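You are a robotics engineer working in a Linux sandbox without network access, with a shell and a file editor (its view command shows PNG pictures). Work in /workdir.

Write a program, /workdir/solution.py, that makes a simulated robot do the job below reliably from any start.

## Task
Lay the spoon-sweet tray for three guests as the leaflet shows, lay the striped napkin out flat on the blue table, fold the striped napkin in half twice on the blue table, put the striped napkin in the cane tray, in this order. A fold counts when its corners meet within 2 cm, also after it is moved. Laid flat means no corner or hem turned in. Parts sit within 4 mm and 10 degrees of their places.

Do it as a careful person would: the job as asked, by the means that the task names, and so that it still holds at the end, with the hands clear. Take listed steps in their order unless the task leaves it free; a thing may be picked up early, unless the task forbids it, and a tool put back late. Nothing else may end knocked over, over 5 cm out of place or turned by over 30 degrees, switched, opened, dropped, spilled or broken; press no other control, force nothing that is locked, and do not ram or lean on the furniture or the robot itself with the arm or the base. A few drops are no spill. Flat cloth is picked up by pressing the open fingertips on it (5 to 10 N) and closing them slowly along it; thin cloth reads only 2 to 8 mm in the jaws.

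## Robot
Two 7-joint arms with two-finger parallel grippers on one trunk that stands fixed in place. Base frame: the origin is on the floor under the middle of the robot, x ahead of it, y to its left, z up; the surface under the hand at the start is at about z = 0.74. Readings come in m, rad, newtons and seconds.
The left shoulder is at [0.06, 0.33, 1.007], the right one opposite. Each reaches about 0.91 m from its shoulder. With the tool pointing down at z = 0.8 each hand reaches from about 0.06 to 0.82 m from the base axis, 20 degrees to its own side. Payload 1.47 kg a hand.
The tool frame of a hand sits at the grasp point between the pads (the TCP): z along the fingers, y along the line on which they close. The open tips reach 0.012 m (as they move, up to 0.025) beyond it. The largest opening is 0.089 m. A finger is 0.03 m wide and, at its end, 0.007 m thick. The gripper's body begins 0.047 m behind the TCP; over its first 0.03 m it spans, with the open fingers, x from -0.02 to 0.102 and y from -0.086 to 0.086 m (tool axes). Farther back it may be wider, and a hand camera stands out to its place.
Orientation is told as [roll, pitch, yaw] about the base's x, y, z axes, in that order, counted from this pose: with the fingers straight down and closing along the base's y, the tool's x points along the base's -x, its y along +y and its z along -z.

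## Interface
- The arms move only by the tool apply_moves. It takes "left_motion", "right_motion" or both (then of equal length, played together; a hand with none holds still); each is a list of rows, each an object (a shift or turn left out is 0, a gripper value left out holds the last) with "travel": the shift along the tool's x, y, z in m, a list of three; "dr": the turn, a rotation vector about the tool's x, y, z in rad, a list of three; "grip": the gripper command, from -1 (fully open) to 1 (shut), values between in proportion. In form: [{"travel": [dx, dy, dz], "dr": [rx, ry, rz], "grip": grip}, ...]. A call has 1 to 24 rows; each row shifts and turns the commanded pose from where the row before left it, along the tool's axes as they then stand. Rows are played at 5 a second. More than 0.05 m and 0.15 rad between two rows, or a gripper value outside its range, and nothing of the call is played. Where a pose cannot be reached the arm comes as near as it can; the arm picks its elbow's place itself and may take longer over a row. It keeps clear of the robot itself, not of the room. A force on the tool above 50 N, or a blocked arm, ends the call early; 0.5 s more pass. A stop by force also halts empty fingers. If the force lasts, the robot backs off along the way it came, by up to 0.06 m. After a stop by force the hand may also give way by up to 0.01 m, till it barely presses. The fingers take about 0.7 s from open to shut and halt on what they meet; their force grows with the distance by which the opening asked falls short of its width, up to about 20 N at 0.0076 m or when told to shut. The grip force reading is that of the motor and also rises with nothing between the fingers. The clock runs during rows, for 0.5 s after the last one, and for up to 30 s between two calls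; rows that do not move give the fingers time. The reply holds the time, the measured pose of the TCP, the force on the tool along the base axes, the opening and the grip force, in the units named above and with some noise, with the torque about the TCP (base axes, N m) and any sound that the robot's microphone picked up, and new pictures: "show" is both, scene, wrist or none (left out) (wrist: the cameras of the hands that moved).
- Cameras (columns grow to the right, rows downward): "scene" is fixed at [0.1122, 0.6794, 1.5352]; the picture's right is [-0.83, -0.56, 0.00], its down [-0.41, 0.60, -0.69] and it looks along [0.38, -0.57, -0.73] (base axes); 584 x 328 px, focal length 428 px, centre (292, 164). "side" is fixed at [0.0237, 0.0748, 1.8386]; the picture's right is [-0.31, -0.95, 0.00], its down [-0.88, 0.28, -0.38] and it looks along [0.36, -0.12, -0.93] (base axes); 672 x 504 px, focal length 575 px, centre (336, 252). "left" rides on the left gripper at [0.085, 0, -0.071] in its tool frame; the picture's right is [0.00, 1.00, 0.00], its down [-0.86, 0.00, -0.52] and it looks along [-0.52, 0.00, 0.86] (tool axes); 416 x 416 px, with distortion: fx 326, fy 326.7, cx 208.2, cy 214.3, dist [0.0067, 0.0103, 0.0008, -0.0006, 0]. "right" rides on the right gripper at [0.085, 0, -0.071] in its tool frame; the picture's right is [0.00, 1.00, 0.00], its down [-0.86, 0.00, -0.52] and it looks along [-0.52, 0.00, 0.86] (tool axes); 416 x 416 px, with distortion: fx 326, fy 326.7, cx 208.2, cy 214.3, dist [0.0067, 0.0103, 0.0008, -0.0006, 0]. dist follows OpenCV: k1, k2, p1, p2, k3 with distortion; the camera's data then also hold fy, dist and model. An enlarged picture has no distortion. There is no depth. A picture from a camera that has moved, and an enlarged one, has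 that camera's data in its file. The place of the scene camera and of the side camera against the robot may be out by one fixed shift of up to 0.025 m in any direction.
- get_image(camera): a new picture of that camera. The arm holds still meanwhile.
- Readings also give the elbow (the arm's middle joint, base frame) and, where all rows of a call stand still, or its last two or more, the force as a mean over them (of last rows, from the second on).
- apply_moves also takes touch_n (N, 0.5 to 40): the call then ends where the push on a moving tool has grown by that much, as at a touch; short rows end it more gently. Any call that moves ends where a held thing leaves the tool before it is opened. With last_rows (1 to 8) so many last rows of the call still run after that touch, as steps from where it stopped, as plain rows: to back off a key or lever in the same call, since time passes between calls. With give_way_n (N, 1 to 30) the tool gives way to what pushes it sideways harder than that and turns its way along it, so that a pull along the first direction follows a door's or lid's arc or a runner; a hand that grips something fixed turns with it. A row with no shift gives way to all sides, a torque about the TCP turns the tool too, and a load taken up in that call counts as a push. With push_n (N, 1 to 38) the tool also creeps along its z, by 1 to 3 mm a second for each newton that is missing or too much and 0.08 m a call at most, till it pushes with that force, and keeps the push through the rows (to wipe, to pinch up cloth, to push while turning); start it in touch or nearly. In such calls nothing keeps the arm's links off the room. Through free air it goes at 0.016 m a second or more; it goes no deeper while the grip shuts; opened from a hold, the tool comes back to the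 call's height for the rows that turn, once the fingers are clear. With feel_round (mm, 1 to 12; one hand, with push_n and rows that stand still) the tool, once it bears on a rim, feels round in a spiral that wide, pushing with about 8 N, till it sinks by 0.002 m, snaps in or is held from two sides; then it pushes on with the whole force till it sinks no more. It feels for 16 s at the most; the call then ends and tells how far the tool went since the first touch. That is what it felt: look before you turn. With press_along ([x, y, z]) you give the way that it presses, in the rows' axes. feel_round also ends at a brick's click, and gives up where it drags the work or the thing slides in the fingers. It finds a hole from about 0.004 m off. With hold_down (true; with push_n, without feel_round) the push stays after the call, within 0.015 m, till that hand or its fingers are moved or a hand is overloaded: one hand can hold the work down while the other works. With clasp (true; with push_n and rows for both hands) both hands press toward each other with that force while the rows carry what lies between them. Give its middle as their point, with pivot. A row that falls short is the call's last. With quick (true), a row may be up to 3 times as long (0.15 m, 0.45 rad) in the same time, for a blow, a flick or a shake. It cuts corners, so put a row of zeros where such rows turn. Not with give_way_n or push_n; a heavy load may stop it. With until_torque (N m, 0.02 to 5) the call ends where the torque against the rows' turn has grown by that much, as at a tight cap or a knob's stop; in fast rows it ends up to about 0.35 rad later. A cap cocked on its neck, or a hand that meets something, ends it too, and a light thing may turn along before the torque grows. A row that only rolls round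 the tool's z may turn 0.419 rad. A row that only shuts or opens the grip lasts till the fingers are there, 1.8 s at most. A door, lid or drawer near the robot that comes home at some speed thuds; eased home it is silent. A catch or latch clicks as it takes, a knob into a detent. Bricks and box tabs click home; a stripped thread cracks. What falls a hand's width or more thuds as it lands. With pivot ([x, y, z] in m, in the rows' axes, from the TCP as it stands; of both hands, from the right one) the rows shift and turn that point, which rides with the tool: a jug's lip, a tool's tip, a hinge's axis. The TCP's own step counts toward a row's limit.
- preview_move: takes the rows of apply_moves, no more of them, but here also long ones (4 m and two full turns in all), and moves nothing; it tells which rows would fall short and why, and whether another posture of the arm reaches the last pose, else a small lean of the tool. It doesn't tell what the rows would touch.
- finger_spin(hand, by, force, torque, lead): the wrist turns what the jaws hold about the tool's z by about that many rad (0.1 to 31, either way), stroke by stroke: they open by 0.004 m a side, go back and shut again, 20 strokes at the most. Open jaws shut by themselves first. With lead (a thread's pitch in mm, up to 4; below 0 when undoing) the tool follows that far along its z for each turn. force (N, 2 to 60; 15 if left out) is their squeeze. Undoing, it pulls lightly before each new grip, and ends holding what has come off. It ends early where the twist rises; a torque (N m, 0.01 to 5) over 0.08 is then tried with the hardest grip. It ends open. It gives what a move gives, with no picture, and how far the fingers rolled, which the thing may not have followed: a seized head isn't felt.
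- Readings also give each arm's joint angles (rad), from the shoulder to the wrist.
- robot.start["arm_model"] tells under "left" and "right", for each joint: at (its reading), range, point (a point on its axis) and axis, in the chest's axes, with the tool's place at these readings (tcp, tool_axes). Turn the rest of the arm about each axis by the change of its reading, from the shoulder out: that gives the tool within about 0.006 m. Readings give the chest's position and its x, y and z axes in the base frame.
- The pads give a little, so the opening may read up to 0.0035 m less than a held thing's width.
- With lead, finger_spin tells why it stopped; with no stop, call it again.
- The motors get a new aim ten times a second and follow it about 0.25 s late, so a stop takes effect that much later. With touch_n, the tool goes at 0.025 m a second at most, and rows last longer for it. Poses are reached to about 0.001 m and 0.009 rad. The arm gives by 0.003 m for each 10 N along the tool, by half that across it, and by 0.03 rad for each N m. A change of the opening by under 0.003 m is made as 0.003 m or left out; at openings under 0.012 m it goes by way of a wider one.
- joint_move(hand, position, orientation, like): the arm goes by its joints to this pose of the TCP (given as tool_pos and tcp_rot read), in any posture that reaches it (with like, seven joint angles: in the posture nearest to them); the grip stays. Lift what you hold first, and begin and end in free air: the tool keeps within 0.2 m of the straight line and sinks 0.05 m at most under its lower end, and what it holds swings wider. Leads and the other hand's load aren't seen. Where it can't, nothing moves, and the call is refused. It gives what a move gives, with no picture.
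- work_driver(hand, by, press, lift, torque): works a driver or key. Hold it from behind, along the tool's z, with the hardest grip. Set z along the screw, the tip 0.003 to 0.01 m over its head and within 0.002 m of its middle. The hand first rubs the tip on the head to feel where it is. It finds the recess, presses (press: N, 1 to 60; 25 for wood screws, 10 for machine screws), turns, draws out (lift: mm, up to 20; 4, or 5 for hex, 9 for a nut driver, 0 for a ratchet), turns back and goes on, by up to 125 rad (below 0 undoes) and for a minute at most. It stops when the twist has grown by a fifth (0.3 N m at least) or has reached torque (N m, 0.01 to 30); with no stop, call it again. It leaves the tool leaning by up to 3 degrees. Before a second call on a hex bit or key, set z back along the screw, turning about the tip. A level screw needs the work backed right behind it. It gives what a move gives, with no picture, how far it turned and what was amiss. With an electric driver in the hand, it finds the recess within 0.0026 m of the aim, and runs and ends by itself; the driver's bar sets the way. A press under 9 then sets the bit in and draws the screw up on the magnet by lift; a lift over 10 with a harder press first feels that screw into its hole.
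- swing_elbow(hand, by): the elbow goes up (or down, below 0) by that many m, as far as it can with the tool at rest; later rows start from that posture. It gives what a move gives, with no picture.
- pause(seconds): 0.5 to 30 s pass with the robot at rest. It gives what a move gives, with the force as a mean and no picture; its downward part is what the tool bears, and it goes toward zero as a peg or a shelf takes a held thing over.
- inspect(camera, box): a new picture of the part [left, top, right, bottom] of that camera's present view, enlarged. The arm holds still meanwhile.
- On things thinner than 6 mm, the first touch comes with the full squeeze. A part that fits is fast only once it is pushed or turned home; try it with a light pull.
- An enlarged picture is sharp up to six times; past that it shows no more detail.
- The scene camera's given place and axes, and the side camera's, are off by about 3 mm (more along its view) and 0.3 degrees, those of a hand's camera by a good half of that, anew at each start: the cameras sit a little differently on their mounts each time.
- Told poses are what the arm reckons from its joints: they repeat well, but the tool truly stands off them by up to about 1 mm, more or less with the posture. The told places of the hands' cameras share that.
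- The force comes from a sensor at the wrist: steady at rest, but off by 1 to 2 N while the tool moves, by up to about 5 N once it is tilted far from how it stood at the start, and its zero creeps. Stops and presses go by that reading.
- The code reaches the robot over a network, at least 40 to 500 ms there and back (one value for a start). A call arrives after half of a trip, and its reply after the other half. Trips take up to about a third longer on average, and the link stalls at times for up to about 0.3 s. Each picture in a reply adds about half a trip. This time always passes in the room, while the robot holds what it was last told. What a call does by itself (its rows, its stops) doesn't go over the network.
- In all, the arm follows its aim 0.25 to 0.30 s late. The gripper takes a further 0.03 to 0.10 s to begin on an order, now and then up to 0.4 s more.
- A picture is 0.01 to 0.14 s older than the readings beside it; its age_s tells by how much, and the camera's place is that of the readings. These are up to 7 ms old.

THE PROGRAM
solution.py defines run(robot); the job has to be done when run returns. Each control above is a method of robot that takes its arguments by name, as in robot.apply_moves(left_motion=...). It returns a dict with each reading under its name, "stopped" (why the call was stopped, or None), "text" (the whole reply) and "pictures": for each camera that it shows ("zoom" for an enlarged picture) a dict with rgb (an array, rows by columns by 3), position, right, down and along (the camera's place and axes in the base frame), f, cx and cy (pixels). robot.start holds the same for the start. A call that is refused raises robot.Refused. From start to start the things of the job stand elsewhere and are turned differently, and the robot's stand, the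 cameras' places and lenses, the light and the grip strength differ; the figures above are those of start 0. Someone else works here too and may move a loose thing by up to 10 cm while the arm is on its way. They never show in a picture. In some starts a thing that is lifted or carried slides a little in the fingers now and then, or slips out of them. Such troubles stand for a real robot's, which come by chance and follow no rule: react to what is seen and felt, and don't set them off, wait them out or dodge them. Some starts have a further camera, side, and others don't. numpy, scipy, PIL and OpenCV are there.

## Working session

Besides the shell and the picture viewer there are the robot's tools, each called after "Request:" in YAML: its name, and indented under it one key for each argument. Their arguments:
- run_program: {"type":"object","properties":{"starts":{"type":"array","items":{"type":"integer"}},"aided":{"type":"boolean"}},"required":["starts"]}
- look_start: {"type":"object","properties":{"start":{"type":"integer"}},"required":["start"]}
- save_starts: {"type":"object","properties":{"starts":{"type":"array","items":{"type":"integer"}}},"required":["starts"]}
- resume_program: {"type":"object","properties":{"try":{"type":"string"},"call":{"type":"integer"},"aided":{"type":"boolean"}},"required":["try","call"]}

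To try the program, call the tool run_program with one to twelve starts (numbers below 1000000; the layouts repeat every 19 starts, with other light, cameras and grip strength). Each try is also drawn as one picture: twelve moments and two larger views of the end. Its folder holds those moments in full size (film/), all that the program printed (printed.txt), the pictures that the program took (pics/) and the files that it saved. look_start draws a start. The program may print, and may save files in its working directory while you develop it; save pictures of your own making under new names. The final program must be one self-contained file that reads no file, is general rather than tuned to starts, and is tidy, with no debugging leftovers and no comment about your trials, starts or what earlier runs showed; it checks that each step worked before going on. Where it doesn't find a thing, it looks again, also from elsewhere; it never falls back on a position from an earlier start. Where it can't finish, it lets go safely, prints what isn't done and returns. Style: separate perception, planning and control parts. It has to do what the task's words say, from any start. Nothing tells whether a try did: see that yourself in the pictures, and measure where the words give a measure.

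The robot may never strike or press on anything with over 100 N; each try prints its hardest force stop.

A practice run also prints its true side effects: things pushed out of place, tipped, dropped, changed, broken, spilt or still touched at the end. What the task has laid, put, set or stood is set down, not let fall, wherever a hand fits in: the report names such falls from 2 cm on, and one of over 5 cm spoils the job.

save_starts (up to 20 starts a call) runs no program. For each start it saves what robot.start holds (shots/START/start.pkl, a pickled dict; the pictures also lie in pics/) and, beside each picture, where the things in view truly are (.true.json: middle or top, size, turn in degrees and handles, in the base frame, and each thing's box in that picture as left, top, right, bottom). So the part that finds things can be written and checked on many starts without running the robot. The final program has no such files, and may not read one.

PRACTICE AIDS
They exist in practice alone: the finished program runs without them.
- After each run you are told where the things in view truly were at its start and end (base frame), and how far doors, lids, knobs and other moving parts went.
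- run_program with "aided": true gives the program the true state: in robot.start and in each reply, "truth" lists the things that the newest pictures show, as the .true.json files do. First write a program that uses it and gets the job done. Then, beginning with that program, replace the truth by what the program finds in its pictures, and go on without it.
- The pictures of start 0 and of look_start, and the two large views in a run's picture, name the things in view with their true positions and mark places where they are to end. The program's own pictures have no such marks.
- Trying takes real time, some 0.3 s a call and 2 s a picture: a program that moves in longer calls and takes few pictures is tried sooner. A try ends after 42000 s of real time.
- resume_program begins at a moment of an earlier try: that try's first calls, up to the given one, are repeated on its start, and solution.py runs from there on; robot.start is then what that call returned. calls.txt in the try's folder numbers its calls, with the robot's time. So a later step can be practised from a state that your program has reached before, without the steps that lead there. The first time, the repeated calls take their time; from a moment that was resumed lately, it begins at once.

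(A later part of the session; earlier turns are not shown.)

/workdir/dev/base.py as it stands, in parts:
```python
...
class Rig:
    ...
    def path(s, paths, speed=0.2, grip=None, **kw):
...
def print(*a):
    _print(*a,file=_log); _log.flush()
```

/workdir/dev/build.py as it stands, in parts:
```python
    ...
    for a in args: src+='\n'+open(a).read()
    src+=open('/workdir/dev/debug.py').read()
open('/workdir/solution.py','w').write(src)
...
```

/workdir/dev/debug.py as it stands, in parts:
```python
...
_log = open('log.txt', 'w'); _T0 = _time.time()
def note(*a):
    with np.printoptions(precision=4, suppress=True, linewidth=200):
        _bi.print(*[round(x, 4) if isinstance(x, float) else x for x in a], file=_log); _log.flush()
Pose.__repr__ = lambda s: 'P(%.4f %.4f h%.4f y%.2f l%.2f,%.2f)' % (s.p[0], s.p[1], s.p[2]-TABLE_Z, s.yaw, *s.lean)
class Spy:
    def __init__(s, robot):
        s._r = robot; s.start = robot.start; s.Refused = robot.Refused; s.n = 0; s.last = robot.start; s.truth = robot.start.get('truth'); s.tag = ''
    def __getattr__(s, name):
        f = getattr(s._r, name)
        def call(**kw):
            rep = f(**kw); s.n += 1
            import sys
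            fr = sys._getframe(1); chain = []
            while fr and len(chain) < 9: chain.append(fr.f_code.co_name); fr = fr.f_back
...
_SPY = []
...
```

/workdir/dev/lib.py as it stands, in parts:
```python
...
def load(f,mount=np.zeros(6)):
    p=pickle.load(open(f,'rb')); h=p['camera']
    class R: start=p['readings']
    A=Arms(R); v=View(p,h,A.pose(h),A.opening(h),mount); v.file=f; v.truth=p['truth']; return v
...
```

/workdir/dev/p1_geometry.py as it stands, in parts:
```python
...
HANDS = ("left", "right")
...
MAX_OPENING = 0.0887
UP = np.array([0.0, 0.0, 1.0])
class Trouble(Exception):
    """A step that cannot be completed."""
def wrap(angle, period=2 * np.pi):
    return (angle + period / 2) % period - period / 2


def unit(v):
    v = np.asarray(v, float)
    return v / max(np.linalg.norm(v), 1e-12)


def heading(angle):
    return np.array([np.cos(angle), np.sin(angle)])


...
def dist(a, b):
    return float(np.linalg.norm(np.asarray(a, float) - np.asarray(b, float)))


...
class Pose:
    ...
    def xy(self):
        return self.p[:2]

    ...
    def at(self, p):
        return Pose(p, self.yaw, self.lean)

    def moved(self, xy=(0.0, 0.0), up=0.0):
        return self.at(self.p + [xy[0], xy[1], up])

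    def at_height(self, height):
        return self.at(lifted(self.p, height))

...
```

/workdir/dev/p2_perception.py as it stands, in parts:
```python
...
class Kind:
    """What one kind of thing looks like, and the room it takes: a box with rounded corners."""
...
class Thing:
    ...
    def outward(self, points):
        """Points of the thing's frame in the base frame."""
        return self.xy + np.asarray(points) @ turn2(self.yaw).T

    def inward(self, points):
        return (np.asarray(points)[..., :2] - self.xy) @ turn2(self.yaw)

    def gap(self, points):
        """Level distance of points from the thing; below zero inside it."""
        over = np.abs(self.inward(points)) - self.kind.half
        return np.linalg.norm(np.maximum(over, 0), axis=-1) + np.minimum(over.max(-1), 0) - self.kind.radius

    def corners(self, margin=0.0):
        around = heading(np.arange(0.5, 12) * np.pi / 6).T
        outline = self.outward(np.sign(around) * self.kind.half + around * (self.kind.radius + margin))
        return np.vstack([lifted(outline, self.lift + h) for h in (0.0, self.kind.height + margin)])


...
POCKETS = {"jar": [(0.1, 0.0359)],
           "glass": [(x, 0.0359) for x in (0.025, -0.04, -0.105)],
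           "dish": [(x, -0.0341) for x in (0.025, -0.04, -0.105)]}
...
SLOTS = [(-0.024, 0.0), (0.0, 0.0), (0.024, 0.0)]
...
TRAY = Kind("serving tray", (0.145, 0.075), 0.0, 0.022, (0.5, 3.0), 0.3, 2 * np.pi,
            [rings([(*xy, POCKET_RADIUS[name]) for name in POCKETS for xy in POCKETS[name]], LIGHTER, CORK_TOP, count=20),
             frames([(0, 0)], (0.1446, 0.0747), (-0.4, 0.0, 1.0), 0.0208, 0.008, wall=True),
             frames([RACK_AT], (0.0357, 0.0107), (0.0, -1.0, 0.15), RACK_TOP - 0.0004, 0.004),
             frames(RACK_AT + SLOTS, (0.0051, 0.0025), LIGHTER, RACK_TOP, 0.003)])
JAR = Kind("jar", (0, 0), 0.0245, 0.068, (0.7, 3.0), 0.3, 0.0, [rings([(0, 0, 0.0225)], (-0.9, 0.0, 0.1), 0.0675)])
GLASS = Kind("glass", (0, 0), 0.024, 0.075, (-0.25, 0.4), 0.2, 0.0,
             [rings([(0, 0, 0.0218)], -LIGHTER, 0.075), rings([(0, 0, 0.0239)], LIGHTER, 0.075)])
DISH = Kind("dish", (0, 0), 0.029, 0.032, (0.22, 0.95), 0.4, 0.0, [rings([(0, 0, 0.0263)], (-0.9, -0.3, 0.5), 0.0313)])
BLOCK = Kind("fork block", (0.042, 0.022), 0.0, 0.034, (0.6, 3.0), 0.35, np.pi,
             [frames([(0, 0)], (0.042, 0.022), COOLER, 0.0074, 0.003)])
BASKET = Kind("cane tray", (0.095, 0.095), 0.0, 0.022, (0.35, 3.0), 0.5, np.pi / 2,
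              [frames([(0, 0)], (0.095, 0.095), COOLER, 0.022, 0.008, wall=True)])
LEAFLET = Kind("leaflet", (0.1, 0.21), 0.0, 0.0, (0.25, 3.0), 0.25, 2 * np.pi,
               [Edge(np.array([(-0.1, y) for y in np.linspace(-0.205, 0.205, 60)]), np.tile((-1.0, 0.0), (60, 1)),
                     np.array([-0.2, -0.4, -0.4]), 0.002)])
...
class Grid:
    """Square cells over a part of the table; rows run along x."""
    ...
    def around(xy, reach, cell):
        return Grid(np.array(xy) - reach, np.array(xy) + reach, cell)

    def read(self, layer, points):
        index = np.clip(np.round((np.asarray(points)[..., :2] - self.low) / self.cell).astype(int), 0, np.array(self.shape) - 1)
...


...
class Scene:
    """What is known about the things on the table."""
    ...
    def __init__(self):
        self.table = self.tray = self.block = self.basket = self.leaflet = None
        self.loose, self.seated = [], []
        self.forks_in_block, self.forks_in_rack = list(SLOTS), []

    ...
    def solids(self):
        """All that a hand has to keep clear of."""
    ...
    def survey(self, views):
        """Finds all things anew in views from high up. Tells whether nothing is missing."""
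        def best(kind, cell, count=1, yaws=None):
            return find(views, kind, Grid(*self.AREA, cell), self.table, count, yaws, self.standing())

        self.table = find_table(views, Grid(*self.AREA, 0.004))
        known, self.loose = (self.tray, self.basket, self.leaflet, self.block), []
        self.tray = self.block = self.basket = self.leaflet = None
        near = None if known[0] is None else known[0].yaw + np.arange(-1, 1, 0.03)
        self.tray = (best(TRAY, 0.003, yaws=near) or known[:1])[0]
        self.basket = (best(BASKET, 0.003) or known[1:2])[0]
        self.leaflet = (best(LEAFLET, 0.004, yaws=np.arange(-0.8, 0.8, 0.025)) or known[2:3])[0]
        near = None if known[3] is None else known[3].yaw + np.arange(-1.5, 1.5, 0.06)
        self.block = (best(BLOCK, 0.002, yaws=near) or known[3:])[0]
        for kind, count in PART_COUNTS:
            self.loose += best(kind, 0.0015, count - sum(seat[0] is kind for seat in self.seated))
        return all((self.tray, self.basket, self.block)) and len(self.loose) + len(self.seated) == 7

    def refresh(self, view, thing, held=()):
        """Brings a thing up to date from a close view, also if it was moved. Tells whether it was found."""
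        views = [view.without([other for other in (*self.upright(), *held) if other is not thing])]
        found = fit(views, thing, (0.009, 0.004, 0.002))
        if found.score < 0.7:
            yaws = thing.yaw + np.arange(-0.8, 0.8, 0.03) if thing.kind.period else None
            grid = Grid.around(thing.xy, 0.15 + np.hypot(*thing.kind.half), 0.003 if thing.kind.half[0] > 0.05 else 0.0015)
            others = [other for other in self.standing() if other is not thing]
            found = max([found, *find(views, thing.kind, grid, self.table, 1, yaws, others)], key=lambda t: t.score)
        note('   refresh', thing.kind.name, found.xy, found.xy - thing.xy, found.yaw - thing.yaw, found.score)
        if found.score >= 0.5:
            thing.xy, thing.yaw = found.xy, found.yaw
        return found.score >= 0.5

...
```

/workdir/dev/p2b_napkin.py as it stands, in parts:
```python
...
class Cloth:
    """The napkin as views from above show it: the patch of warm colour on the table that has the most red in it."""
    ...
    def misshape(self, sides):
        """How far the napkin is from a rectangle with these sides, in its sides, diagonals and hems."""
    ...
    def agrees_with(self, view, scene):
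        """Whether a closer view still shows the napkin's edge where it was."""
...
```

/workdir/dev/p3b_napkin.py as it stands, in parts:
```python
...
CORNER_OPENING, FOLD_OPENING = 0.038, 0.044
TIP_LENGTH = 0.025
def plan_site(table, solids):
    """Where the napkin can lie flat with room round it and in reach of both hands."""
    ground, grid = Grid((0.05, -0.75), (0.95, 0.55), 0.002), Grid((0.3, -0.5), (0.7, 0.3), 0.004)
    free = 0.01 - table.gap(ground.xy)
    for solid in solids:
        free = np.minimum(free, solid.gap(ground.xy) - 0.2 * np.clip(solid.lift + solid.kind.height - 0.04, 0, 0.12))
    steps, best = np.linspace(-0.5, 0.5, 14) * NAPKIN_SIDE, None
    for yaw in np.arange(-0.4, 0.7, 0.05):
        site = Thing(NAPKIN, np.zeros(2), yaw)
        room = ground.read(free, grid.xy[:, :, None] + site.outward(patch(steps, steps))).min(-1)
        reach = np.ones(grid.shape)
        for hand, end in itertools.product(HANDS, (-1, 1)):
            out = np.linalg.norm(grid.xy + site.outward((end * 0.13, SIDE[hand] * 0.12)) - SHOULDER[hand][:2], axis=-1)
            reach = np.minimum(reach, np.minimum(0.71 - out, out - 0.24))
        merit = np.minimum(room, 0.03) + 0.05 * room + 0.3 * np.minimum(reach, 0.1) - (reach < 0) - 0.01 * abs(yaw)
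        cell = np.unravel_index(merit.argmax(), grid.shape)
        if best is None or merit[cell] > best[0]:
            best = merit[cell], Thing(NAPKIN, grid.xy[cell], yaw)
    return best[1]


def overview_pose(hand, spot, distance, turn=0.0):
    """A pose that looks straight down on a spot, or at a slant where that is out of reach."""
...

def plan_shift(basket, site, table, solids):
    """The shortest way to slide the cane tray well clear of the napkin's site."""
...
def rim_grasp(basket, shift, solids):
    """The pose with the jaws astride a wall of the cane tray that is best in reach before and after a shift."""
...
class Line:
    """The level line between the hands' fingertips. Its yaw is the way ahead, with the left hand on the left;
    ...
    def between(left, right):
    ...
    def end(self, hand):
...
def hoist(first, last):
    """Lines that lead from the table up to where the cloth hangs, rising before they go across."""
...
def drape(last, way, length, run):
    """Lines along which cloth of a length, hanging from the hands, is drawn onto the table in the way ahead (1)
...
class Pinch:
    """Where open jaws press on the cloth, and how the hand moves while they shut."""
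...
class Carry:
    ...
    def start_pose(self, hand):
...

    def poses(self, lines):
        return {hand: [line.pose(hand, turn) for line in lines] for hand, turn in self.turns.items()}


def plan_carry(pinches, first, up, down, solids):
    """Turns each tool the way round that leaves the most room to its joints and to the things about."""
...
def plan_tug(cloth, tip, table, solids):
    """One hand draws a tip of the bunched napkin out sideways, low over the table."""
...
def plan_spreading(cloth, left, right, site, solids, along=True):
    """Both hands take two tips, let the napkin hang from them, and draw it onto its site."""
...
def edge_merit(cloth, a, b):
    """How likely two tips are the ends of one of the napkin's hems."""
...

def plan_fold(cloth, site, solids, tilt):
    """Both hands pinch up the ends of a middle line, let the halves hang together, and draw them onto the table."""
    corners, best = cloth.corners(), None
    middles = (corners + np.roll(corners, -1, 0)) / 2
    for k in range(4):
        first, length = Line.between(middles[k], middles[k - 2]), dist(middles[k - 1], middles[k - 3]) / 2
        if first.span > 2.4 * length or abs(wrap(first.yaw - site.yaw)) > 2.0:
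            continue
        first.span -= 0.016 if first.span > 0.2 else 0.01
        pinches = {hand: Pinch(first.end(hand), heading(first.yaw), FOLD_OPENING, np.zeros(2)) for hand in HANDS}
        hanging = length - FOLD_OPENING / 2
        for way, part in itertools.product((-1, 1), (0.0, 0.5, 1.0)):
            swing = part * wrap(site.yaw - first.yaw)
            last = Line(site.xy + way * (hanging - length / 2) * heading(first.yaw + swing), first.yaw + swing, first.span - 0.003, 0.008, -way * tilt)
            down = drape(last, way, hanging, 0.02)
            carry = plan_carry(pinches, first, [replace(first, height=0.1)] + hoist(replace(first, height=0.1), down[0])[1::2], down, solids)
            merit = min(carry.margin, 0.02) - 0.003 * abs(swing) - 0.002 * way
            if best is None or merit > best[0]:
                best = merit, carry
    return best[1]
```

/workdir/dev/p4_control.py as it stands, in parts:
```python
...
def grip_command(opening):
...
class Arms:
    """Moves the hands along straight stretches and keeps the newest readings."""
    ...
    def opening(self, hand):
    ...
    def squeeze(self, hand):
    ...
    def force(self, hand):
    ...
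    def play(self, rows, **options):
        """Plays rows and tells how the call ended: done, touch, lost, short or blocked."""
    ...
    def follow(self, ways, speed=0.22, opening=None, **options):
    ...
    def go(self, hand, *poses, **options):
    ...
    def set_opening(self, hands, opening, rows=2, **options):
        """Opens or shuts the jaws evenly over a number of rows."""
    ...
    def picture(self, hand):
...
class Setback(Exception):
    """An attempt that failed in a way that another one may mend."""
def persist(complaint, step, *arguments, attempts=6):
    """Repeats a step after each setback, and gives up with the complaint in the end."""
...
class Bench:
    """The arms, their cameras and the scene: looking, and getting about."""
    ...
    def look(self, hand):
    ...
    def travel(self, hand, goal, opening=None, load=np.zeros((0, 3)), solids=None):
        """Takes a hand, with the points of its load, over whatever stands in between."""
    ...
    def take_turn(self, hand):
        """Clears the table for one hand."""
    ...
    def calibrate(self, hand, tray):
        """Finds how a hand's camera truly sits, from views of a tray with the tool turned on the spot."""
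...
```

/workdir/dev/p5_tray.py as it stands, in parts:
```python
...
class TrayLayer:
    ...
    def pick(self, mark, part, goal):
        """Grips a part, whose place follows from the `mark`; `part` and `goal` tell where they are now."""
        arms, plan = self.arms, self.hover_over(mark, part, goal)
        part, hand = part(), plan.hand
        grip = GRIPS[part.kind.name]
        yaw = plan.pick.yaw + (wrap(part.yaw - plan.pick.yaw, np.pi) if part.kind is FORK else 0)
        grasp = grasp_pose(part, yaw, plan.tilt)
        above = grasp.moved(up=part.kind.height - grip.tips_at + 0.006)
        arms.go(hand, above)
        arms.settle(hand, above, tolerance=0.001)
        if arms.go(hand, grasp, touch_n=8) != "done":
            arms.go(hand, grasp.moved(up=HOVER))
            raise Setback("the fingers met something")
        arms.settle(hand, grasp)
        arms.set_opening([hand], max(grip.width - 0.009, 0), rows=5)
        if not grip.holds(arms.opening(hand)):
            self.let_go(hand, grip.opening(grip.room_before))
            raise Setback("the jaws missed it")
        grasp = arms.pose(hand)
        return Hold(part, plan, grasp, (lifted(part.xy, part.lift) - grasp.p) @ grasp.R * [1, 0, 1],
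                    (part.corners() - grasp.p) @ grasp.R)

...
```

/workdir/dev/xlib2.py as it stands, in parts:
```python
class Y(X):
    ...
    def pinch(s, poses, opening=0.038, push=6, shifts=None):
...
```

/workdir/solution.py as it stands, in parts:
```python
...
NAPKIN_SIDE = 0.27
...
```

View /workdir/v/a.png

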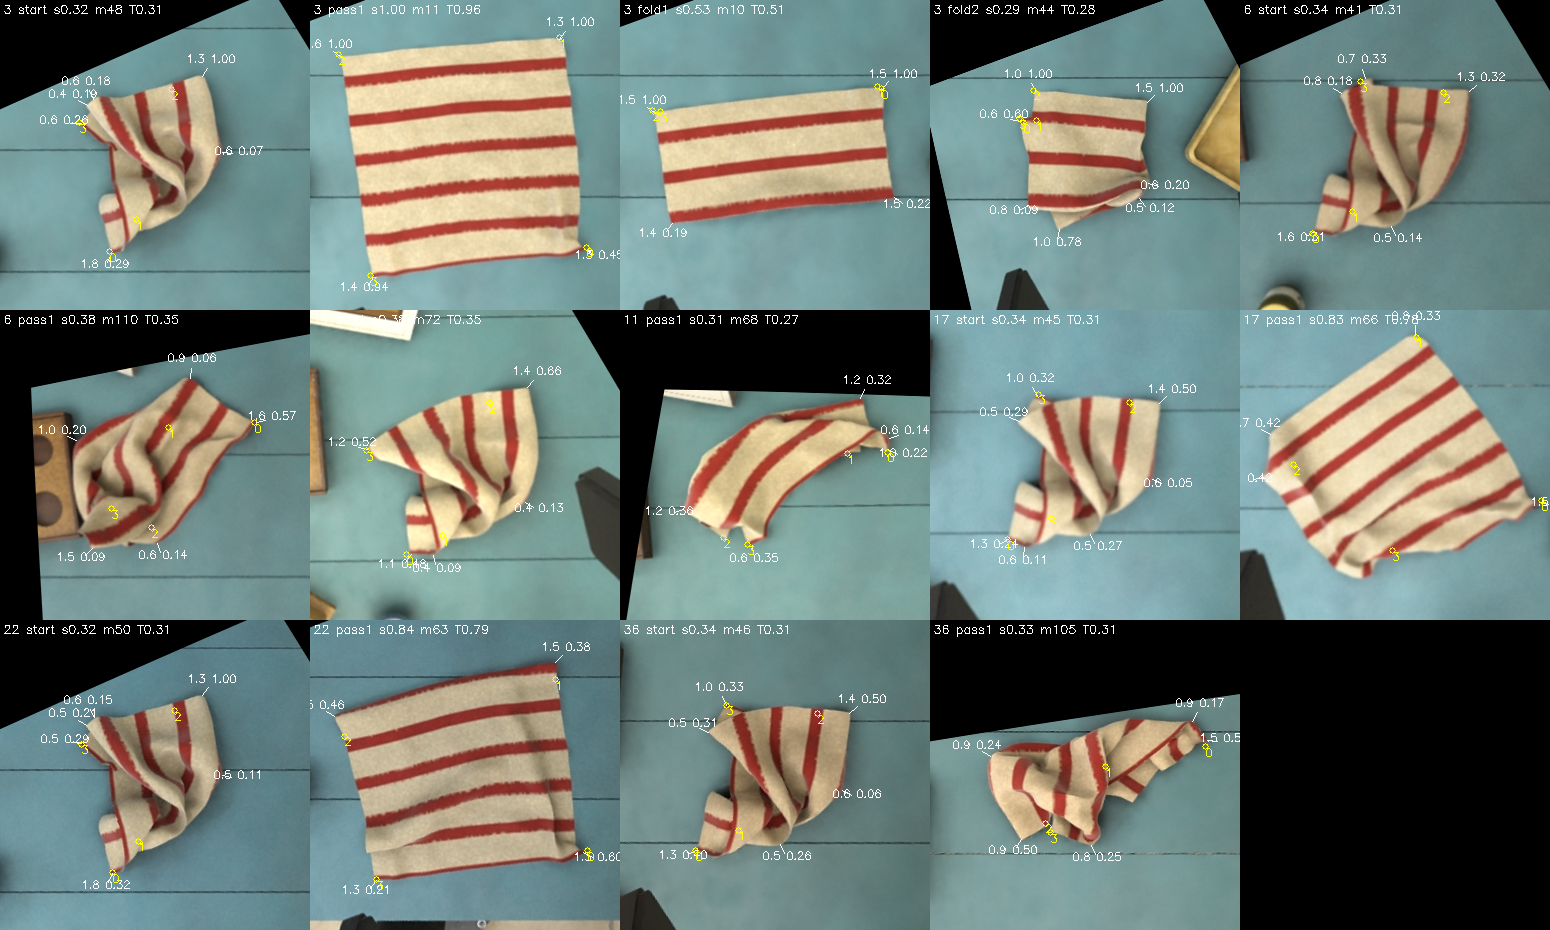

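```bash
cd /workdir && cat > dev/p6_napkin.py <<'E'


OPT = dict(along=True, tilt=(0.7, 0.7))
FLAT_WITHIN, FOLDED_WITHIN = 0.013, 0.017


class NapkinFolder:
    """Spreads the napkin, folds it twice and lays it in the cane tray."""

    def __init__(self, bench):
        self.bench, self.arms, self.scene = bench, bench.arms, bench.scene
        self.site = self.basket_home = None

    def make_room(self):
        """Chooses where the napkin is to lie, and slides the cane tray away from there for the time being."""
        bench, scene = self.bench, self.scene
        bench.take_turn("right")
        bench.calibrate("right", scene.basket)
        others = [solid for solid in scene.solids() if solid is not scene.basket]
        self.site, self.basket_home = plan_site(scene.table, others), scene.basket.xy.copy()
        note('SITE', self.site.xy, self.site.yaw)
        aside = scene.basket.xy + plan_shift(scene.basket, self.site, scene.table, others)
        persist("the cane tray is in the napkin's way", self.slide_basket, aside)

    def find_basket(self):
        bench, scene = self.bench, self.scene
        bench.take_turn("right")
        bench.travel("right", overview_pose("right", scene.basket.xy, 0.33), MAX_OPENING)
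        if not scene.refresh(bench.look("right"), scene.basket):
            bench.survey()
            raise Setback("the cane tray is not where it was")

    def slide_basket(self, goal):
        arms, bench, basket = self.arms, self.bench, self.scene.basket
        for _ in range(3):
            self.find_basket()
            basket = self.scene.basket
            shift = goal - basket.xy
            if np.linalg.norm(shift) < 0.012:
                return
            grasp = rim_grasp(basket, shift, [solid for solid in self.scene.solids() if solid is not basket])
            bench.travel("right", grasp.at_height(0.08), 0.03)
            arms.go("right", grasp.at_height(0.055))
            if arms.go("right", grasp, touch_n=5) == "done":
                arms.set_opening(["right"], 0.0, rows=4)
                note('RIM', arms.opening("right"), shift)
                if arms.opening("right") > 0.003:
                    arms.go("right", arms.pose("right").moved(shift), speed=0.1)
                    basket.xy = basket.xy + arms.pose("right").xy - grasp.xy
                arms.set_opening(["right"], 0.022)
            arms.go("right", arms.pose("right").at_height(0.09))
        raise Setback("it does not follow the hand")

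    def view(self):
        """Looks down on the napkin, from other places again until all of it is in the picture."""
        bench, scene = self.bench, self.scene
        for turn in (0.0, 0.0, 0.7, -0.7, 0.0):
            bench.take_turn("right")
            bench.travel("right", overview_pose("right", scene.napkin, 0.46, turn), MAX_OPENING)
            cloth = Cloth([bench.look("right")], Grid.around(scene.napkin, 0.3, 0.001), scene)
            if cloth.found:
                scene.napkin = cloth.centre
            else:
                bench.survey()
            if cloth.whole:
                note('CLOTH', cloth, self.arms.robot.n)
                return cloth
        raise Trouble("the napkin is not to be seen in full")

    def work_jaws(self, shifts, opening, push, rows):
        """Opens or shuts jaws that press on the table, while the hands move along their own axes."""
        arms = self.arms
        for hand in shifts:
            arms.go(hand, arms.pose(hand).at_height(0.015), speed=0.02, touch_n=2)
        ramps = {hand: np.linspace(grip_command(arms.opening(hand)), grip_command(opening), rows + 1)[1:] for hand in shifts}
        arms.play({hand: [{"grip": float(grip), "travel": [0.0, shifts[hand] / rows, 0.0]} for grip in ramp]
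                   for hand, ramp in ramps.items()}, push_n=push)

    def holds(self, hand):
        return self.arms.opening(hand) > 0.0006

    def pinch_up(self, cloth, carry, push=6):
        """Pinches the cloth where a carry begins, if it still lies as it was seen."""
        arms, hands = self.arms, list(carry.pinches)[::-1]
        for hand in hands:
            self.bench.travel(hand, carry.start_pose(hand).at_height(0.075), carry.pinches[hand].opening)
        if not cloth.agrees_with(self.bench.look(hands[0]), self.scene):
            self.rise(hands)
            raise Setback("it was moved")
        arms.follow({hand: [carry.start_pose(hand).at_height(0.036)] for hand in hands}, speed=0.12)
        self.work_jaws(carry.shifts(), 0.0, push, 8)
        for _ in range(3):
            unshut = [hand for hand in hands if arms.squeeze(hand) < 10]
            if unshut:
                arms.set_opening(unshut, 0.0, rows=3, push_n=push)
        note('PINCH', {hand: arms.opening(hand) for hand in hands}, carry.margin)
        if not all(self.holds(hand) for hand in hands):
            self.smooth_out(carry)
            raise Setback("the jaws missed it")

    def smooth_out(self, carry):
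        """Undoes the pinches on the table, so that the cloth between the fingers lies flat again."""
        shifts = {hand: -shift for hand, shift in carry.shifts().items()}
        self.work_jaws(shifts, next(iter(carry.pinches.values())).opening, 3, 6)
        self.rise(shifts)

    def rise(self, hands):
        self.arms.follow({hand: [self.arms.pose(hand).moved(up=0.07)] for hand in hands}, speed=0.15)

    def trace(self, carry, lines, speed=0.15):
        """Takes the hands along lines, also on from where a call ended early."""
        ways = carry.poses(lines)
        lead = next(iter(ways))
        while ways[lead]:
            outcome = self.arms.follow(ways, speed)
            if outcome in ("done", "blocked"):
                break
            note('TRACE', outcome)
            nearest = np.argmin([dist(pose.p, self.arms.pose(lead).p) for pose in ways[lead]])
            ways = {hand: way[max(nearest, 1):] for hand, way in ways.items()}

    def stretch(self, carry):
        """Draws the hands apart until the hem between them is taut, and gives the span at which it just is not."""
        arms = self.arms
        arms.follow(carry.poses(carry.down[:1]), speed=0.012, touch_n=2)
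        tips = [arms.pose(hand).p + TIP_LENGTH * arms.pose(hand).R[:, 2] for hand in HANDS]
        taut = (arms.force("right") - arms.force("left")) @ unit(tips[0] - tips[1]) / 2
        note('SPAN', carry.up[-1].span, dist(*tips), taut)
        return dist(*tips) - 0.003 - 0.001 * np.clip(taut, 0, 10)

    def spread(self):
        """Lays the napkin out by two of its tips at a time, until it lies as a full square."""
        held, tugged = [], False
        for _ in range(14):
            cloth = self.view()
            if cloth.misshape((NAPKIN_SIDE, NAPKIN_SIDE)) < FLAT_WITHIN:
                return cloth
            carry = None if cloth.share < 0.45 and not tugged else self.choose_spreading(cloth, held)
            try:
                if carry:
                    held, tugged = [carry.down[-1].end(hand) for hand in HANDS], False
                    self.lay_out(cloth, carry)
                else:
                    self.tug(cloth)
                    held, tugged = [], True
            except Setback as setback:
                note('SETBACK', setback)
                continue
        raise Trouble("the napkin does not lie flat")

    def choose_spreading(self, cloth, held):
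        """The carry by the likeliest hem that both hands reach, rather not the one that was held last."""
        def merit(pair):
            again = sum(any(dist(tip.xy, spot) < 0.07 for spot in held) for tip in pair)
            return edge_merit(cloth, *pair) - 0.3 * again

        pairs = [pair for pair in itertools.permutations(cloth.tips(), 2) if merit(pair) > 0
                 and abs(wrap(Line.between(pair[0].xy, pair[1].xy).yaw - self.site.yaw)) < 2.1]
        for left, right in sorted(pairs, key=merit, reverse=True):
            carry = plan_spreading(cloth, left, right, self.site, self.scene.solids(), OPT['along'])
            note('EDGE', left, right, merit((left, right)), carry.margin)
            if carry.margin > 0.002:
                return carry

    def tug(self, cloth):
        tip = max(cloth.tips(), key=lambda tip: min(tip.turn, 1.0) - 8 * tip.xy[0])
        carry = plan_tug(cloth, tip, self.scene.table, self.scene.solids())
        note('TUG', tip, carry.down[-1], carry.margin)
        self.pinch_up(cloth, carry)
        self.trace(carry, carry.up + carry.down, 0.12)
        self.smooth_out(carry)
        self.scene.napkin = (cloth.centre + carry.down[-1].middle) / 2

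    def lay_out(self, cloth, carry):
        self.pinch_up(cloth, carry)
        self.trace(carry, carry.up, 0.18)
        span = self.stretch(carry)
        note('HANG', self.arms.robot)
        self.trace(carry, [replace(line, span=span) for line in carry.down])
        self.smooth_out(carry)
        self.scene.napkin = self.site.xy

    def fold(self, cloth, tilt):
        arms, carry = self.arms, plan_fold(cloth, self.site, self.scene.solids(), tilt)
        note('FOLD', carry.up[0], carry.down[-1])
        self.pinch_up(cloth, carry, 7)
        self.trace(carry, carry.up + carry.down, 0.12)
        arms.set_opening(HANDS, 0.014, rows=3)
        arms.follow({hand: [pose.at(pose.p - 0.035 * pose.R[:, 2]), pose.at(pose.p - 0.05 * pose.R[:, 2] + 0.06 * UP)]
                     for hand, pose in zip(HANDS, map(arms.pose, HANDS))}, speed=0.1)
        self.scene.napkin = self.site.xy
        return self.view()
E
python3 - <<'E'
f='/workdir/dev/p3b_napkin.py'; s=open(f).read()
s=s.replace('''    def poses(self, lines):
''','''    def shifts(self):
        """How far each hand moves along its own y while its jaws shut."""
        return {hand: float(self.start_pose(hand).R[:2, 1] @ pinch.shift) for hand, pinch in self.pinches.items()}

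    def poses(self, lines):
''')
open(f,'w').write(s)
f='/workdir/dev/p2_perception.py'; s=open(f).read()
s=s.replace("self.table = self.tray = self.block = self.basket = self.leaflet = None\n        self.loose, self.seated","self.table = self.tray = self.block = self.basket = self.leaflet = self.napkin = None\n        self.loose, self.seated")
s=s.replace('''        return all((self.tray, self.basket, self.block)) and len''','''        cloth = Cloth(views, Grid(*self.AREA, 0.002), self)
        self.napkin = cloth.centre if cloth.found else self.napkin
        return all((self.tray, self.basket, self.block, cloth.found)) and len''')
open(f,'w').write(s)
f='/workdir/dev/debug.py'; s=open(f).read()
s=s.replace('''def note(*a):
''','''def note(*a):
    if a and a[0] == 'HANG':
        if OPT.get('watch'):
            r = a[1]; A = Arms(r); A.readings = r.last; m = (A.pose('left').p + A.pose('right').p) / 2 - [0, 0, 0.14]; p = _SPY[0].start0
            d = m - p['position']; u = p['cx'] + p['f'] * (d @ p['right']) / (d @ p['along']); v = p['cy'] + p['f'] * (d @ p['down']) / (d @ p['along'])
            try: r.inspect(camera='scene', box=[int(max(u - 85, 0)), int(max(v - 85, 0)), int(min(u + 85, 584)), int(min(v + 85, 328))]); note('SNAP hang', r.n)
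            except Exception as e: note(e)
        return
    if a and a[0] == 'CLOTH':
        c = a[1]; t = [t for t in _SPY[0].truth or [] if t['name'] == 'striped napkin']; C = np.array(t[0]['own_corners']) if t else None
        return note('SNAP view', a[2], 'share %.2f' % c.share, 'mis', [round(1000 * c.misshape(s)) for s in ((.27, .27), (.27, .135), (.135, .135))],
                    *(['T', t[0]['lies_open'], [round(dist(C[i], C[j]) * 1000) for i, j in ((0, 1), (1, 2), (2, 3), (3, 0), (0, 2), (1, 3))], 'z', np.round((C[:, 2] - .74) * 1000).astype(int)] if t else []))
''')
s=s.replace("s.tag = ''","s.tag = ''; s.start0 = robot.start.get('pictures', {}).get('scene')")
s+='''
Tip.__repr__ = lambda s: 'Tip(%.3f %.3f t%.1f l%.2f)' % (*s.xy, s.turn, s.likeness)
Line.__repr__ = lambda s: 'Line(%.3f %.3f y%.2f s%.3f h%.3f t%.1f)' % (*s.middle, s.yaw, s.span, s.height, s.tilt)
def ticket():
    import os
    for i in range(100):
        try: os.close(os.open('/workdir/dev/tickets/%d' % i, os.O_CREAT | os.O_EXCL)); return i
        except FileExistsError: pass
def save(name, *things):
    _pk.dump(things, open(name, 'wb'))
'''
open(f,'w').write(s)
E
cat > dev/xe.py <<'E'

VS = [dict(along=True, tilt=(0.7, 0.7)), dict(along=False, tilt=(0.7, 0.0))]
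def run(robot):
    V = ticket(); OPT.update(VS[V % len(VS)], watch=True); note('VARIANT', OPT); robot.tag = 'cloth'
    B = Bench(robot); B.survey(); N = NapkinFolder(B)
    try:
        N.make_room(); cloth = N.spread(); note('FLAT')
        for tilt in OPT['tilt']: cloth = N.fold(cloth, tilt)
    except (Trouble, Setback) as t: note('TROUBLE', t)
E
cat > dev/t6.py <<'E'
import sys,time; sys.path.insert(0,'/workdir/dev')
from t5 import *
Line.__repr__ = lambda s: 'Line(%.3f %.3f y%.2f s%.3f h%.3f t%.1f)' % (*s.middle, s.yaw, s.span, s.height, s.tilt)
class Sq:
    def __init__(s,site,half):
        s.grid=Grid.around(site.xy,0.3,0.001); s.mask=(np.abs(site.inward(s.grid.xy))<half).all(-1); s.centre=site.xy; s.red=s.mask*0.0
        s.outline=s.grid.xy[s.mask&~ndimage.binary_erosion(s.mask)]
for k in ('covers','box','corners','tips','corner_likeness','misshape'): setattr(Sq,k,getattr(Cloth,k))
L=pickle.load(open('/workdir/dev/layouts.pk','rb'))
def scene(n):
    S=Scene(); o=L[n]
    def th(k,kind): t=o[k]; return Thing(kind,np.array((t.get('centre') or t.get('top'))[:2]),np.radians(t['yaw']))
    S.table=th('blue table',Kind('table',np.array(o['blue table']['size'][:2])/2,0,0)); S.tray=th('serving tray',TRAY); S.basket=th('cane tray',BASKET); S.block=th('fork block',BLOCK)
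    S.leaflet=th('leaflet',LEAFLET); S.leaflet.yaw=wrap(S.leaflet.yaw+(np.pi/2 if o['leaflet']['size'][0]>0.3 else 0),np.pi)
    S.seated=[(k,p) for k in (JAR,GLASS,DISH) for p in POCKETS[k.name]]; S.forks_in_block=[]; S.forks_in_rack=list(SLOTS); return S
if __name__=='__main__':
  for n in range(19):
    S=scene(n); others=[t for t in S.solids() if t is not S.basket]; site=plan_site(S.table,others); sh=plan_shift(S.basket,site,S.table,others); S.basket.xy=S.basket.xy+sh
    c=Sq(site,(.135,.135)); T=c.tips(); out=[]; t0=time.time()
    for l,r in itertools.permutations(T,2):
        y=wrap(Line.between(l.xy,r.xy).yaw-site.yaw)
        if dist(l.xy,r.xy)<0.3 and abs(y)<2.1:
            m=site.inward((l.xy+r.xy)/2); out.append('%s%+d:%.0f'%('far' if m[0]>.1 else 'near' if m[0]<-.1 else 'L' if m[1]>0 else 'R',round(y),1000*plan_spreading(c,l,r,site,S.solids()).margin))
    t1=time.time(); f1=plan_fold(c,site,S.solids(),0.7); c2=Sq(Thing(NAPKIN,site.xy,f1.down[-1].yaw),(.0675,.135)); f2=plan_fold(c2,site,S.solids(),0.7)
    print(n,site.xy,'%.2f'%site.yaw,'sh %.2f gap %.3f'%(np.linalg.norm(sh),site.gap(S.basket.corners()).min()),*sorted(out),'| f1 %.0f y%.1f t%.1f'%(f1.margin*1000,f1.down[-1].yaw,f1.down[-1].tilt),'f2 %.0f y%.1f>%.1f t%.1f'%(f2.margin*1000,f2.up[0].yaw,f2.down[-1].yaw,f2.down[-1].tilt),'%.1f %.1f'%(t1-t0,time.time()-t1))
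E
export OMP_NUM_THREADS=1; python3 dev/t6.py
```

```text
0 [ 0.452 -0.248] 0.50 sh 0.15 gap 0.084 L+2:17 L-2:16 R+2:-109 R-2:-127 far+0:23 near+0:20 | f1 23 y0.5 t0.7 f2 -11 y-4.2>-4.2 t-0.7 0.7 0.9
1 [ 0.536 -0.18 ] 0.40 sh 0.13 gap 0.081 L+2:3 L-2:20 R+2:-78 R-2:-144 far+0:13 near+0:25 | f1 -6 y-4.3 t-0.7 f2 -45 y0.4>0.4 t-0.7 0.8 0.7
2 [ 0.496 -0.224] 0.55 sh 0.13 gap 0.087 L+2:24 L-2:18 R+2:-114 R-2:-135 far+0:19 near+0:23 | f1 20 y0.6 t0.7 f2 -9 y-4.2>-4.2 t-0.7 0.7 0.9
3 [ 0.492 -0.08 ] 0.15 sh 0.03 gap 0.080 L+2:29 L-2:20 R+2:20 R-2:-50 far+0:58 near+0:20 | f1 24 y-1.4 t0.7 f2 -13 y0.2>0.2 t-0.7 0.6 0.5
4 [ 0.54 -0.2 ] 0.45 sh 0.09 gap 0.083 L+2:27 L-2:20 R+2:-103 R-2:-157 far+0:26 near+0:23 | f1 -8 y-4.3 t-0.7 f2 -52 y0.4>0.4 t0.7 0.8 0.7
5 [ 0.448 -0.252] 0.50 sh 0.29 gap 0.088 L+2:23 L-2:16 R+2:-110 R-2:-127 far+0:23 near+0:19 | f1 23 y0.5 t0.7 f2 -10 y-4.2>-4.2 t-0.7 0.7 0.9
6 [ 0.548 -0.232] 0.55 sh 0.09 gap 0.085 L+2:8 L-2:21 R+2:-148 R-2:-178 far+0:14 near+0:23 | f1 21 y0.6 t0.7 f2 -22 y-4.2>-4.2 t-0.7 0.8 1.0
7 [ 0.528 -0.148] 0.30 sh 0.08 gap 0.081 L+2:-1 L-2:21 R+2:-35 R-2:-121 far+0:16 near+0:23 | f1 22 y-5.2 t0.7 f2 -26 y-0.5>-0.5 t0.7 0.9 0.6
8 [ 0.496 -0.1  ] -0.00 sh 0.10 gap 0.081 L+2:-1 L-2:21 R+2:18 R-2:-67 far+0:14 near+0:19 | f1 6 y-1.6 t0.7 f2 -53 y-0.0>-0.0 t-0.7 0.8 0.5
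9 [ 0.428 -0.28 ] 0.55 sh 0.15 gap 0.085 L+2:18 L-2:-11 R+2:-134 R-2:-132 far+0:21 near+0:19 | f1 30 y0.6 t0.7 f2 -4 y-4.2>-4.2 t-0.7 0.8 0.9
10 [ 0.452 -0.248] 0.50 sh 0.16 gap 0.081 L+2:26 L-2:16 R+2:-109 R-2:-127 far+0:26 near+0:20 | f1 23 y0.5 t0.7 f2 -11 y-4.2>-4.2 t-0.7 0.7 0.9
11 [ 0.416 -0.292] 0.55 sh 0.10 gap 0.084 L+2:18 L-2:-27 R+2:-140 R-2:-134 far+0:13 near+0:19 | f1 29 y0.6 t0.7 f2 -7 y-4.2>-4.2 t-0.7 0.8 0.9
12 [ 0.488 -0.164] 0.35 sh 0.18 gap 0.084 L+2:2 L-2:21 R+2:-33 R-2:-100 far+0:18 near+0:20 | f1 24 y-5.1 t0.7 f2 -15 y-0.4>0.3 t-0.7 0.8 0.6
13 [ 0.412 -0.308] 0.50 sh 0.20 gap 0.084 L+2:15 L-2:-31 R+2:-148 R-2:-149 far+0:17 near+0:18 | f1 28 y0.5 t0.7 f2 -17 y-4.2>-4.2 t-0.7 0.8 0.9
14 [ 0.468 -0.216] 0.45 sh 0.26 gap 0.074 L+2:45 L-2:17 R+2:-82 R-2:-118 far+0:48 near+0:13 | f1 30 y0.4 t-0.7 f2 -10 y-4.3>-4.3 t-0.7 0.7 0.8
15 [ 0.552 -0.308] 0.65 sh 0.16 gap 0.085 L+2:-4 L-2:-2 R+2:-226 R-2:-227 far+0:-4 near+0:-2 | f1 -4 y0.6 t0.7 f2 -95 y-0.9>-0.9 t0.7 1.1 1.0
16 [ 0.484 -0.168] 0.35 sh 0.12 gap 0.083 L+2:6 L-2:21 R+2:-35 R-2:-100 far+0:16 near+0:20 | f1 18 y-5.1 t0.7 f2 -16 y-0.4>0.3 t-0.7 0.8 0.6
17 [ 0.444 -0.256] 0.50 sh 0.12 gap 0.083 L+2:21 L-2:16 R+2:-112 R-2:-128 far+0:21 near+0:19 | f1 21 y0.5 t0.7 f2 -10 y-4.2>-4.2 t-0.7 0.7 0.8
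18 [ 0.492 -0.3  ] 0.60 sh 0.09 gap 0.081 L+2:21 L-2:16 R+2:-185 R-2:-184 far+0:21 near+0:22 | f1 31 y0.6 t0.7 f2 -52 y-1.0>-1.0 t0.7 0.7 0.9
```

```bash
cd /workdir && python3 - <<'E'
f='/workdir/dev/p3b_napkin.py'; s=open(f).read()
a=s.index('def plan_fold(')
s=s[:a]+'''def plan_fold(cloth, site, solids, tilt):
    """Both hands pinch up the ends of a middle line, let the halves hang together, and draw them onto the table.
    They come to lie on the left of the site, where both hands reach, and after the first fold lengthwise."""
    corners, carries = cloth.corners(), []
    middles = (corners + np.roll(corners, -1, 0)) / 2
    for k in range(4):
        first, length = Line.between(middles[k], middles[k - 2]), dist(middles[k - 1], middles[k - 3]) / 2
        if first.span > 2.4 * length or abs(wrap(first.yaw - site.yaw)) > 2.0:
            continue
        whole = first.span > 0.75 * NAPKIN_SIDE
        first.span -= 0.016 if whole else 0.008
        pinches = {hand: Pinch(first.end(hand), heading(first.yaw), FOLD_OPENING, np.zeros(2)) for hand in HANDS}
        hanging, raised = length - FOLD_OPENING / 2, replace(first, height=0.1)
        for way, turn in itertools.product((-1, 1), (-1.57, -1.3, 1.3, 1.57) if whole else (0.0, -0.3)):
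            yaw = first.yaw + wrap(site.yaw + turn - first.yaw)
            middle = site.outward((0, NAPKIN_SIDE / 4)) + way * (hanging - length / 2) * heading(yaw)
            down = drape(Line(middle, yaw, first.span - 0.003, 0.008, -way * tilt), way, hanging, 0.02)
            carries.append(plan_carry(pinches, first, [raised] + hoist(raised, down[0])[1::2], down, solids))
    return max(carries, key=lambda carry: min(carry.margin, 0.015) - 0.001 * abs(carry.down[0].yaw - carry.up[0].yaw))
'''
s=s.replace("np.minimum(0.71 - out, out - 0.24)","np.minimum(0.70 - out, out - 0.24)").replace("+ 0.3 * np.minimum(reach, 0.1) - (reach < 0) - 0.01 * abs(yaw)","+ 0.2 * np.minimum(reach, 0.1) + np.minimum(reach, 0.02) - 0.02 * abs(yaw)")
open(f,'w').write(s)
f='/workdir/dev/t6.py'; s=open(f).read()
s=s.replace("Thing(NAPKIN,site.xy,f1.down[-1].yaw)","Thing(NAPKIN,site.outward((0,0.0675)),f1.down[-1].yaw)").replace("print(n,site.xy,","room=min(min(t.gap(Sq(site,(.135,.135)).outline).min() for t in others),-S.table.gap(c.outline).max()); print(n,site.xy,'r%.0f'%(room*1000),").replace("f1.down[-1].yaw,f1.down[-1].tilt","wrap(f1.down[-1].yaw-site.yaw),f1.down[-1].tilt").replace("f2.up[0].yaw,f2.down[-1].yaw","wrap(f2.up[0].yaw-site.yaw),wrap(f2.down[-1].yaw-site.yaw)").replace("Sq(site,(.135,.135)).outline","c.outline")
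open(f,'w').write(s)
E
export OMP_NUM_THREADS=1; python3 dev/t6.py
```

```text
0 [ 0.448 -0.24 ] r26 0.50 sh 0.14 gap 0.083 L+2:14 L-2:16 R+2:-100 R-2:-118 far+0:15 near+0:19 | f1 -12 y-1.6 t0.7 f2 -24 y-0.0>0.0 t-0.7 0.7 0.8
1 [ 0.496 -0.144] r21 -0.00 sh 0.08 gap 0.081 L+2:0 L-2:20 R+2:18 R-2:-99 far+0:18 near+0:18 | f1 21 y1.3 t0.7 f2 -41 y-0.3>0.0 t-0.7 0.7 0.7
2 [ 0.468 -0.188] r25 0.15 sh 0.09 gap 0.084 L+2:4 L-2:19 R+2:-18 R-2:-112 far+0:15 near+0:17 | f1 5 y1.3 t-0.7 f2 -2 y-0.3>0.0 t-0.7 0.8 0.7
3 [ 0.488 -0.072] r45 0.15 sh 0.02 gap 0.080 L+2:28 L-2:21 R+2:21 R-2:-42 far+0:57 near+0:20 | f1 28 y1.6 t0.7 f2 -13 y0.0>0.0 t-0.7 0.6 0.7
4 [ 0.496 -0.156] r21 -0.00 sh 0.06 gap 0.081 L+2:3 L-2:18 R+2:18 R-2:-109 far+0:15 near+0:18 | f1 14 y1.3 t0.7 f2 -47 y-0.3>0.0 t-0.7 0.7 0.7
5 [ 0.448 -0.24 ] r75 0.50 sh 0.27 gap 0.080 L+2:19 L-2:16 R+2:-100 R-2:-118 far+0:34 near+0:19 | f1 1 y-1.6 t0.7 f2 -24 y-0.0>0.0 t-0.7 0.7 0.8
6 [ 0.524 -0.204] r20 0.25 sh 0.05 gap 0.082 L+2:-1 L-2:20 R+2:-73 R-2:-159 far+0:19 near+0:20 | f1 -1 y1.3 t-0.7 f2 -32 y-0.3>0.0 t-0.7 0.8 0.8
7 [ 0.52 -0.14] r21 0.20 sh 0.06 gap 0.080 L+2:-1 L-2:23 R+2:-10 R-2:-112 far+0:12 near+0:21 | f1 13 y1.3 t0.7 f2 -20 y-0.3>0.0 t-0.7 0.8 0.7
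8 [ 0.496 -0.1  ] r21 -0.00 sh 0.10 gap 0.081 L+2:-1 L-2:21 R+2:18 R-2:-67 far+0:14 near+0:19 | f1 26 y1.6 t0.7 f2 -24 y-0.0>0.0 t0.7 0.7 0.7
9 [ 0.428 -0.272] r51 0.55 sh 0.14 gap 0.086 L+2:12 L-2:-7 R+2:-127 R-2:-126 far+0:24 near+0:19 | f1 -6 y1.6 t-0.7 f2 -24 y0.0>0.0 t-0.7 0.8 0.8
10 [ 0.448 -0.24 ] r76 0.50 sh 0.15 gap 0.080 L+2:30 L-2:16 R+2:-100 R-2:-118 far+0:34 near+0:19 | f1 1 y-1.6 t0.7 f2 -24 y-0.0>0.0 t-0.7 0.7 0.8
11 [ 0.416 -0.292] r36 0.50 sh 0.09 gap 0.083 L+2:12 L-2:-21 R+2:-134 R-2:-138 far+0:14 near+0:18 | f1 -11 y1.6 t-0.7 f2 -24 y-0.0>0.0 t-0.7 0.8 0.9
12 [ 0.48  -0.156] r22 0.30 sh 0.17 gap 0.081 L+2:0 L-2:19 R+2:-17 R-2:-92 far+0:15 near+0:19 | f1 5 y1.3 t-0.7 f2 -6 y-0.3>0.0 t-0.7 0.8 0.7
13 [ 0.404 -0.308] r32 0.50 sh 0.20 gap 0.087 L+2:15 L-2:-38 R+2:-145 R-2:-144 far+0:13 near+0:18 | f1 -21 y-1.6 t0.7 f2 -24 y-0.0>0.0 t-0.7 0.8 0.8
14 [ 0.488 -0.112] r30 0.25 sh 0.17 gap 0.086 L+2:6 L-2:21 R+2:20 R-2:-68 far+0:21 near+0:19 | f1 25 y1.3 t0.7 f2 -14 y-0.3>-0.3 t-0.7 0.7 0.7
15 [ 0.54  -0.292] r12 0.65 sh 0.15 gap 0.081 L+2:15 L-2:17 R+2:-206 R-2:-207 far+0:15 near+0:17 | f1 1 y-1.6 t0.7 f2 -23 y0.0>0.0 t0.7 0.7 0.9
16 [ 0.48 -0.16] r22 0.30 sh 0.11 gap 0.082 L+2:1 L-2:19 R+2:-21 R-2:-95 far+0:15 near+0:19 | f1 -4 y-1.6 t0.7 f2 -7 y-0.0>0.0 t-0.7 0.8 0.7
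17 [ 0.444 -0.248] r72 0.50 sh 0.11 gap 0.080 L+2:22 L-2:16 R+2:-105 R-2:-122 far+0:28 near+0:19 | f1 -2 y-1.6 t0.7 f2 -24 y-0.0>0.0 t-0.7 0.7 0.8
18 [ 0.496 -0.316] r19 0.60 sh 0.11 gap 0.082 L+2:20 L-2:16 R+2:-201 R-2:-198 far+0:23 near+0:22 | f1 0 y1.6 t-0.7 f2 -25 y-0.0>0.0 t0.7 0.7 0.8
```

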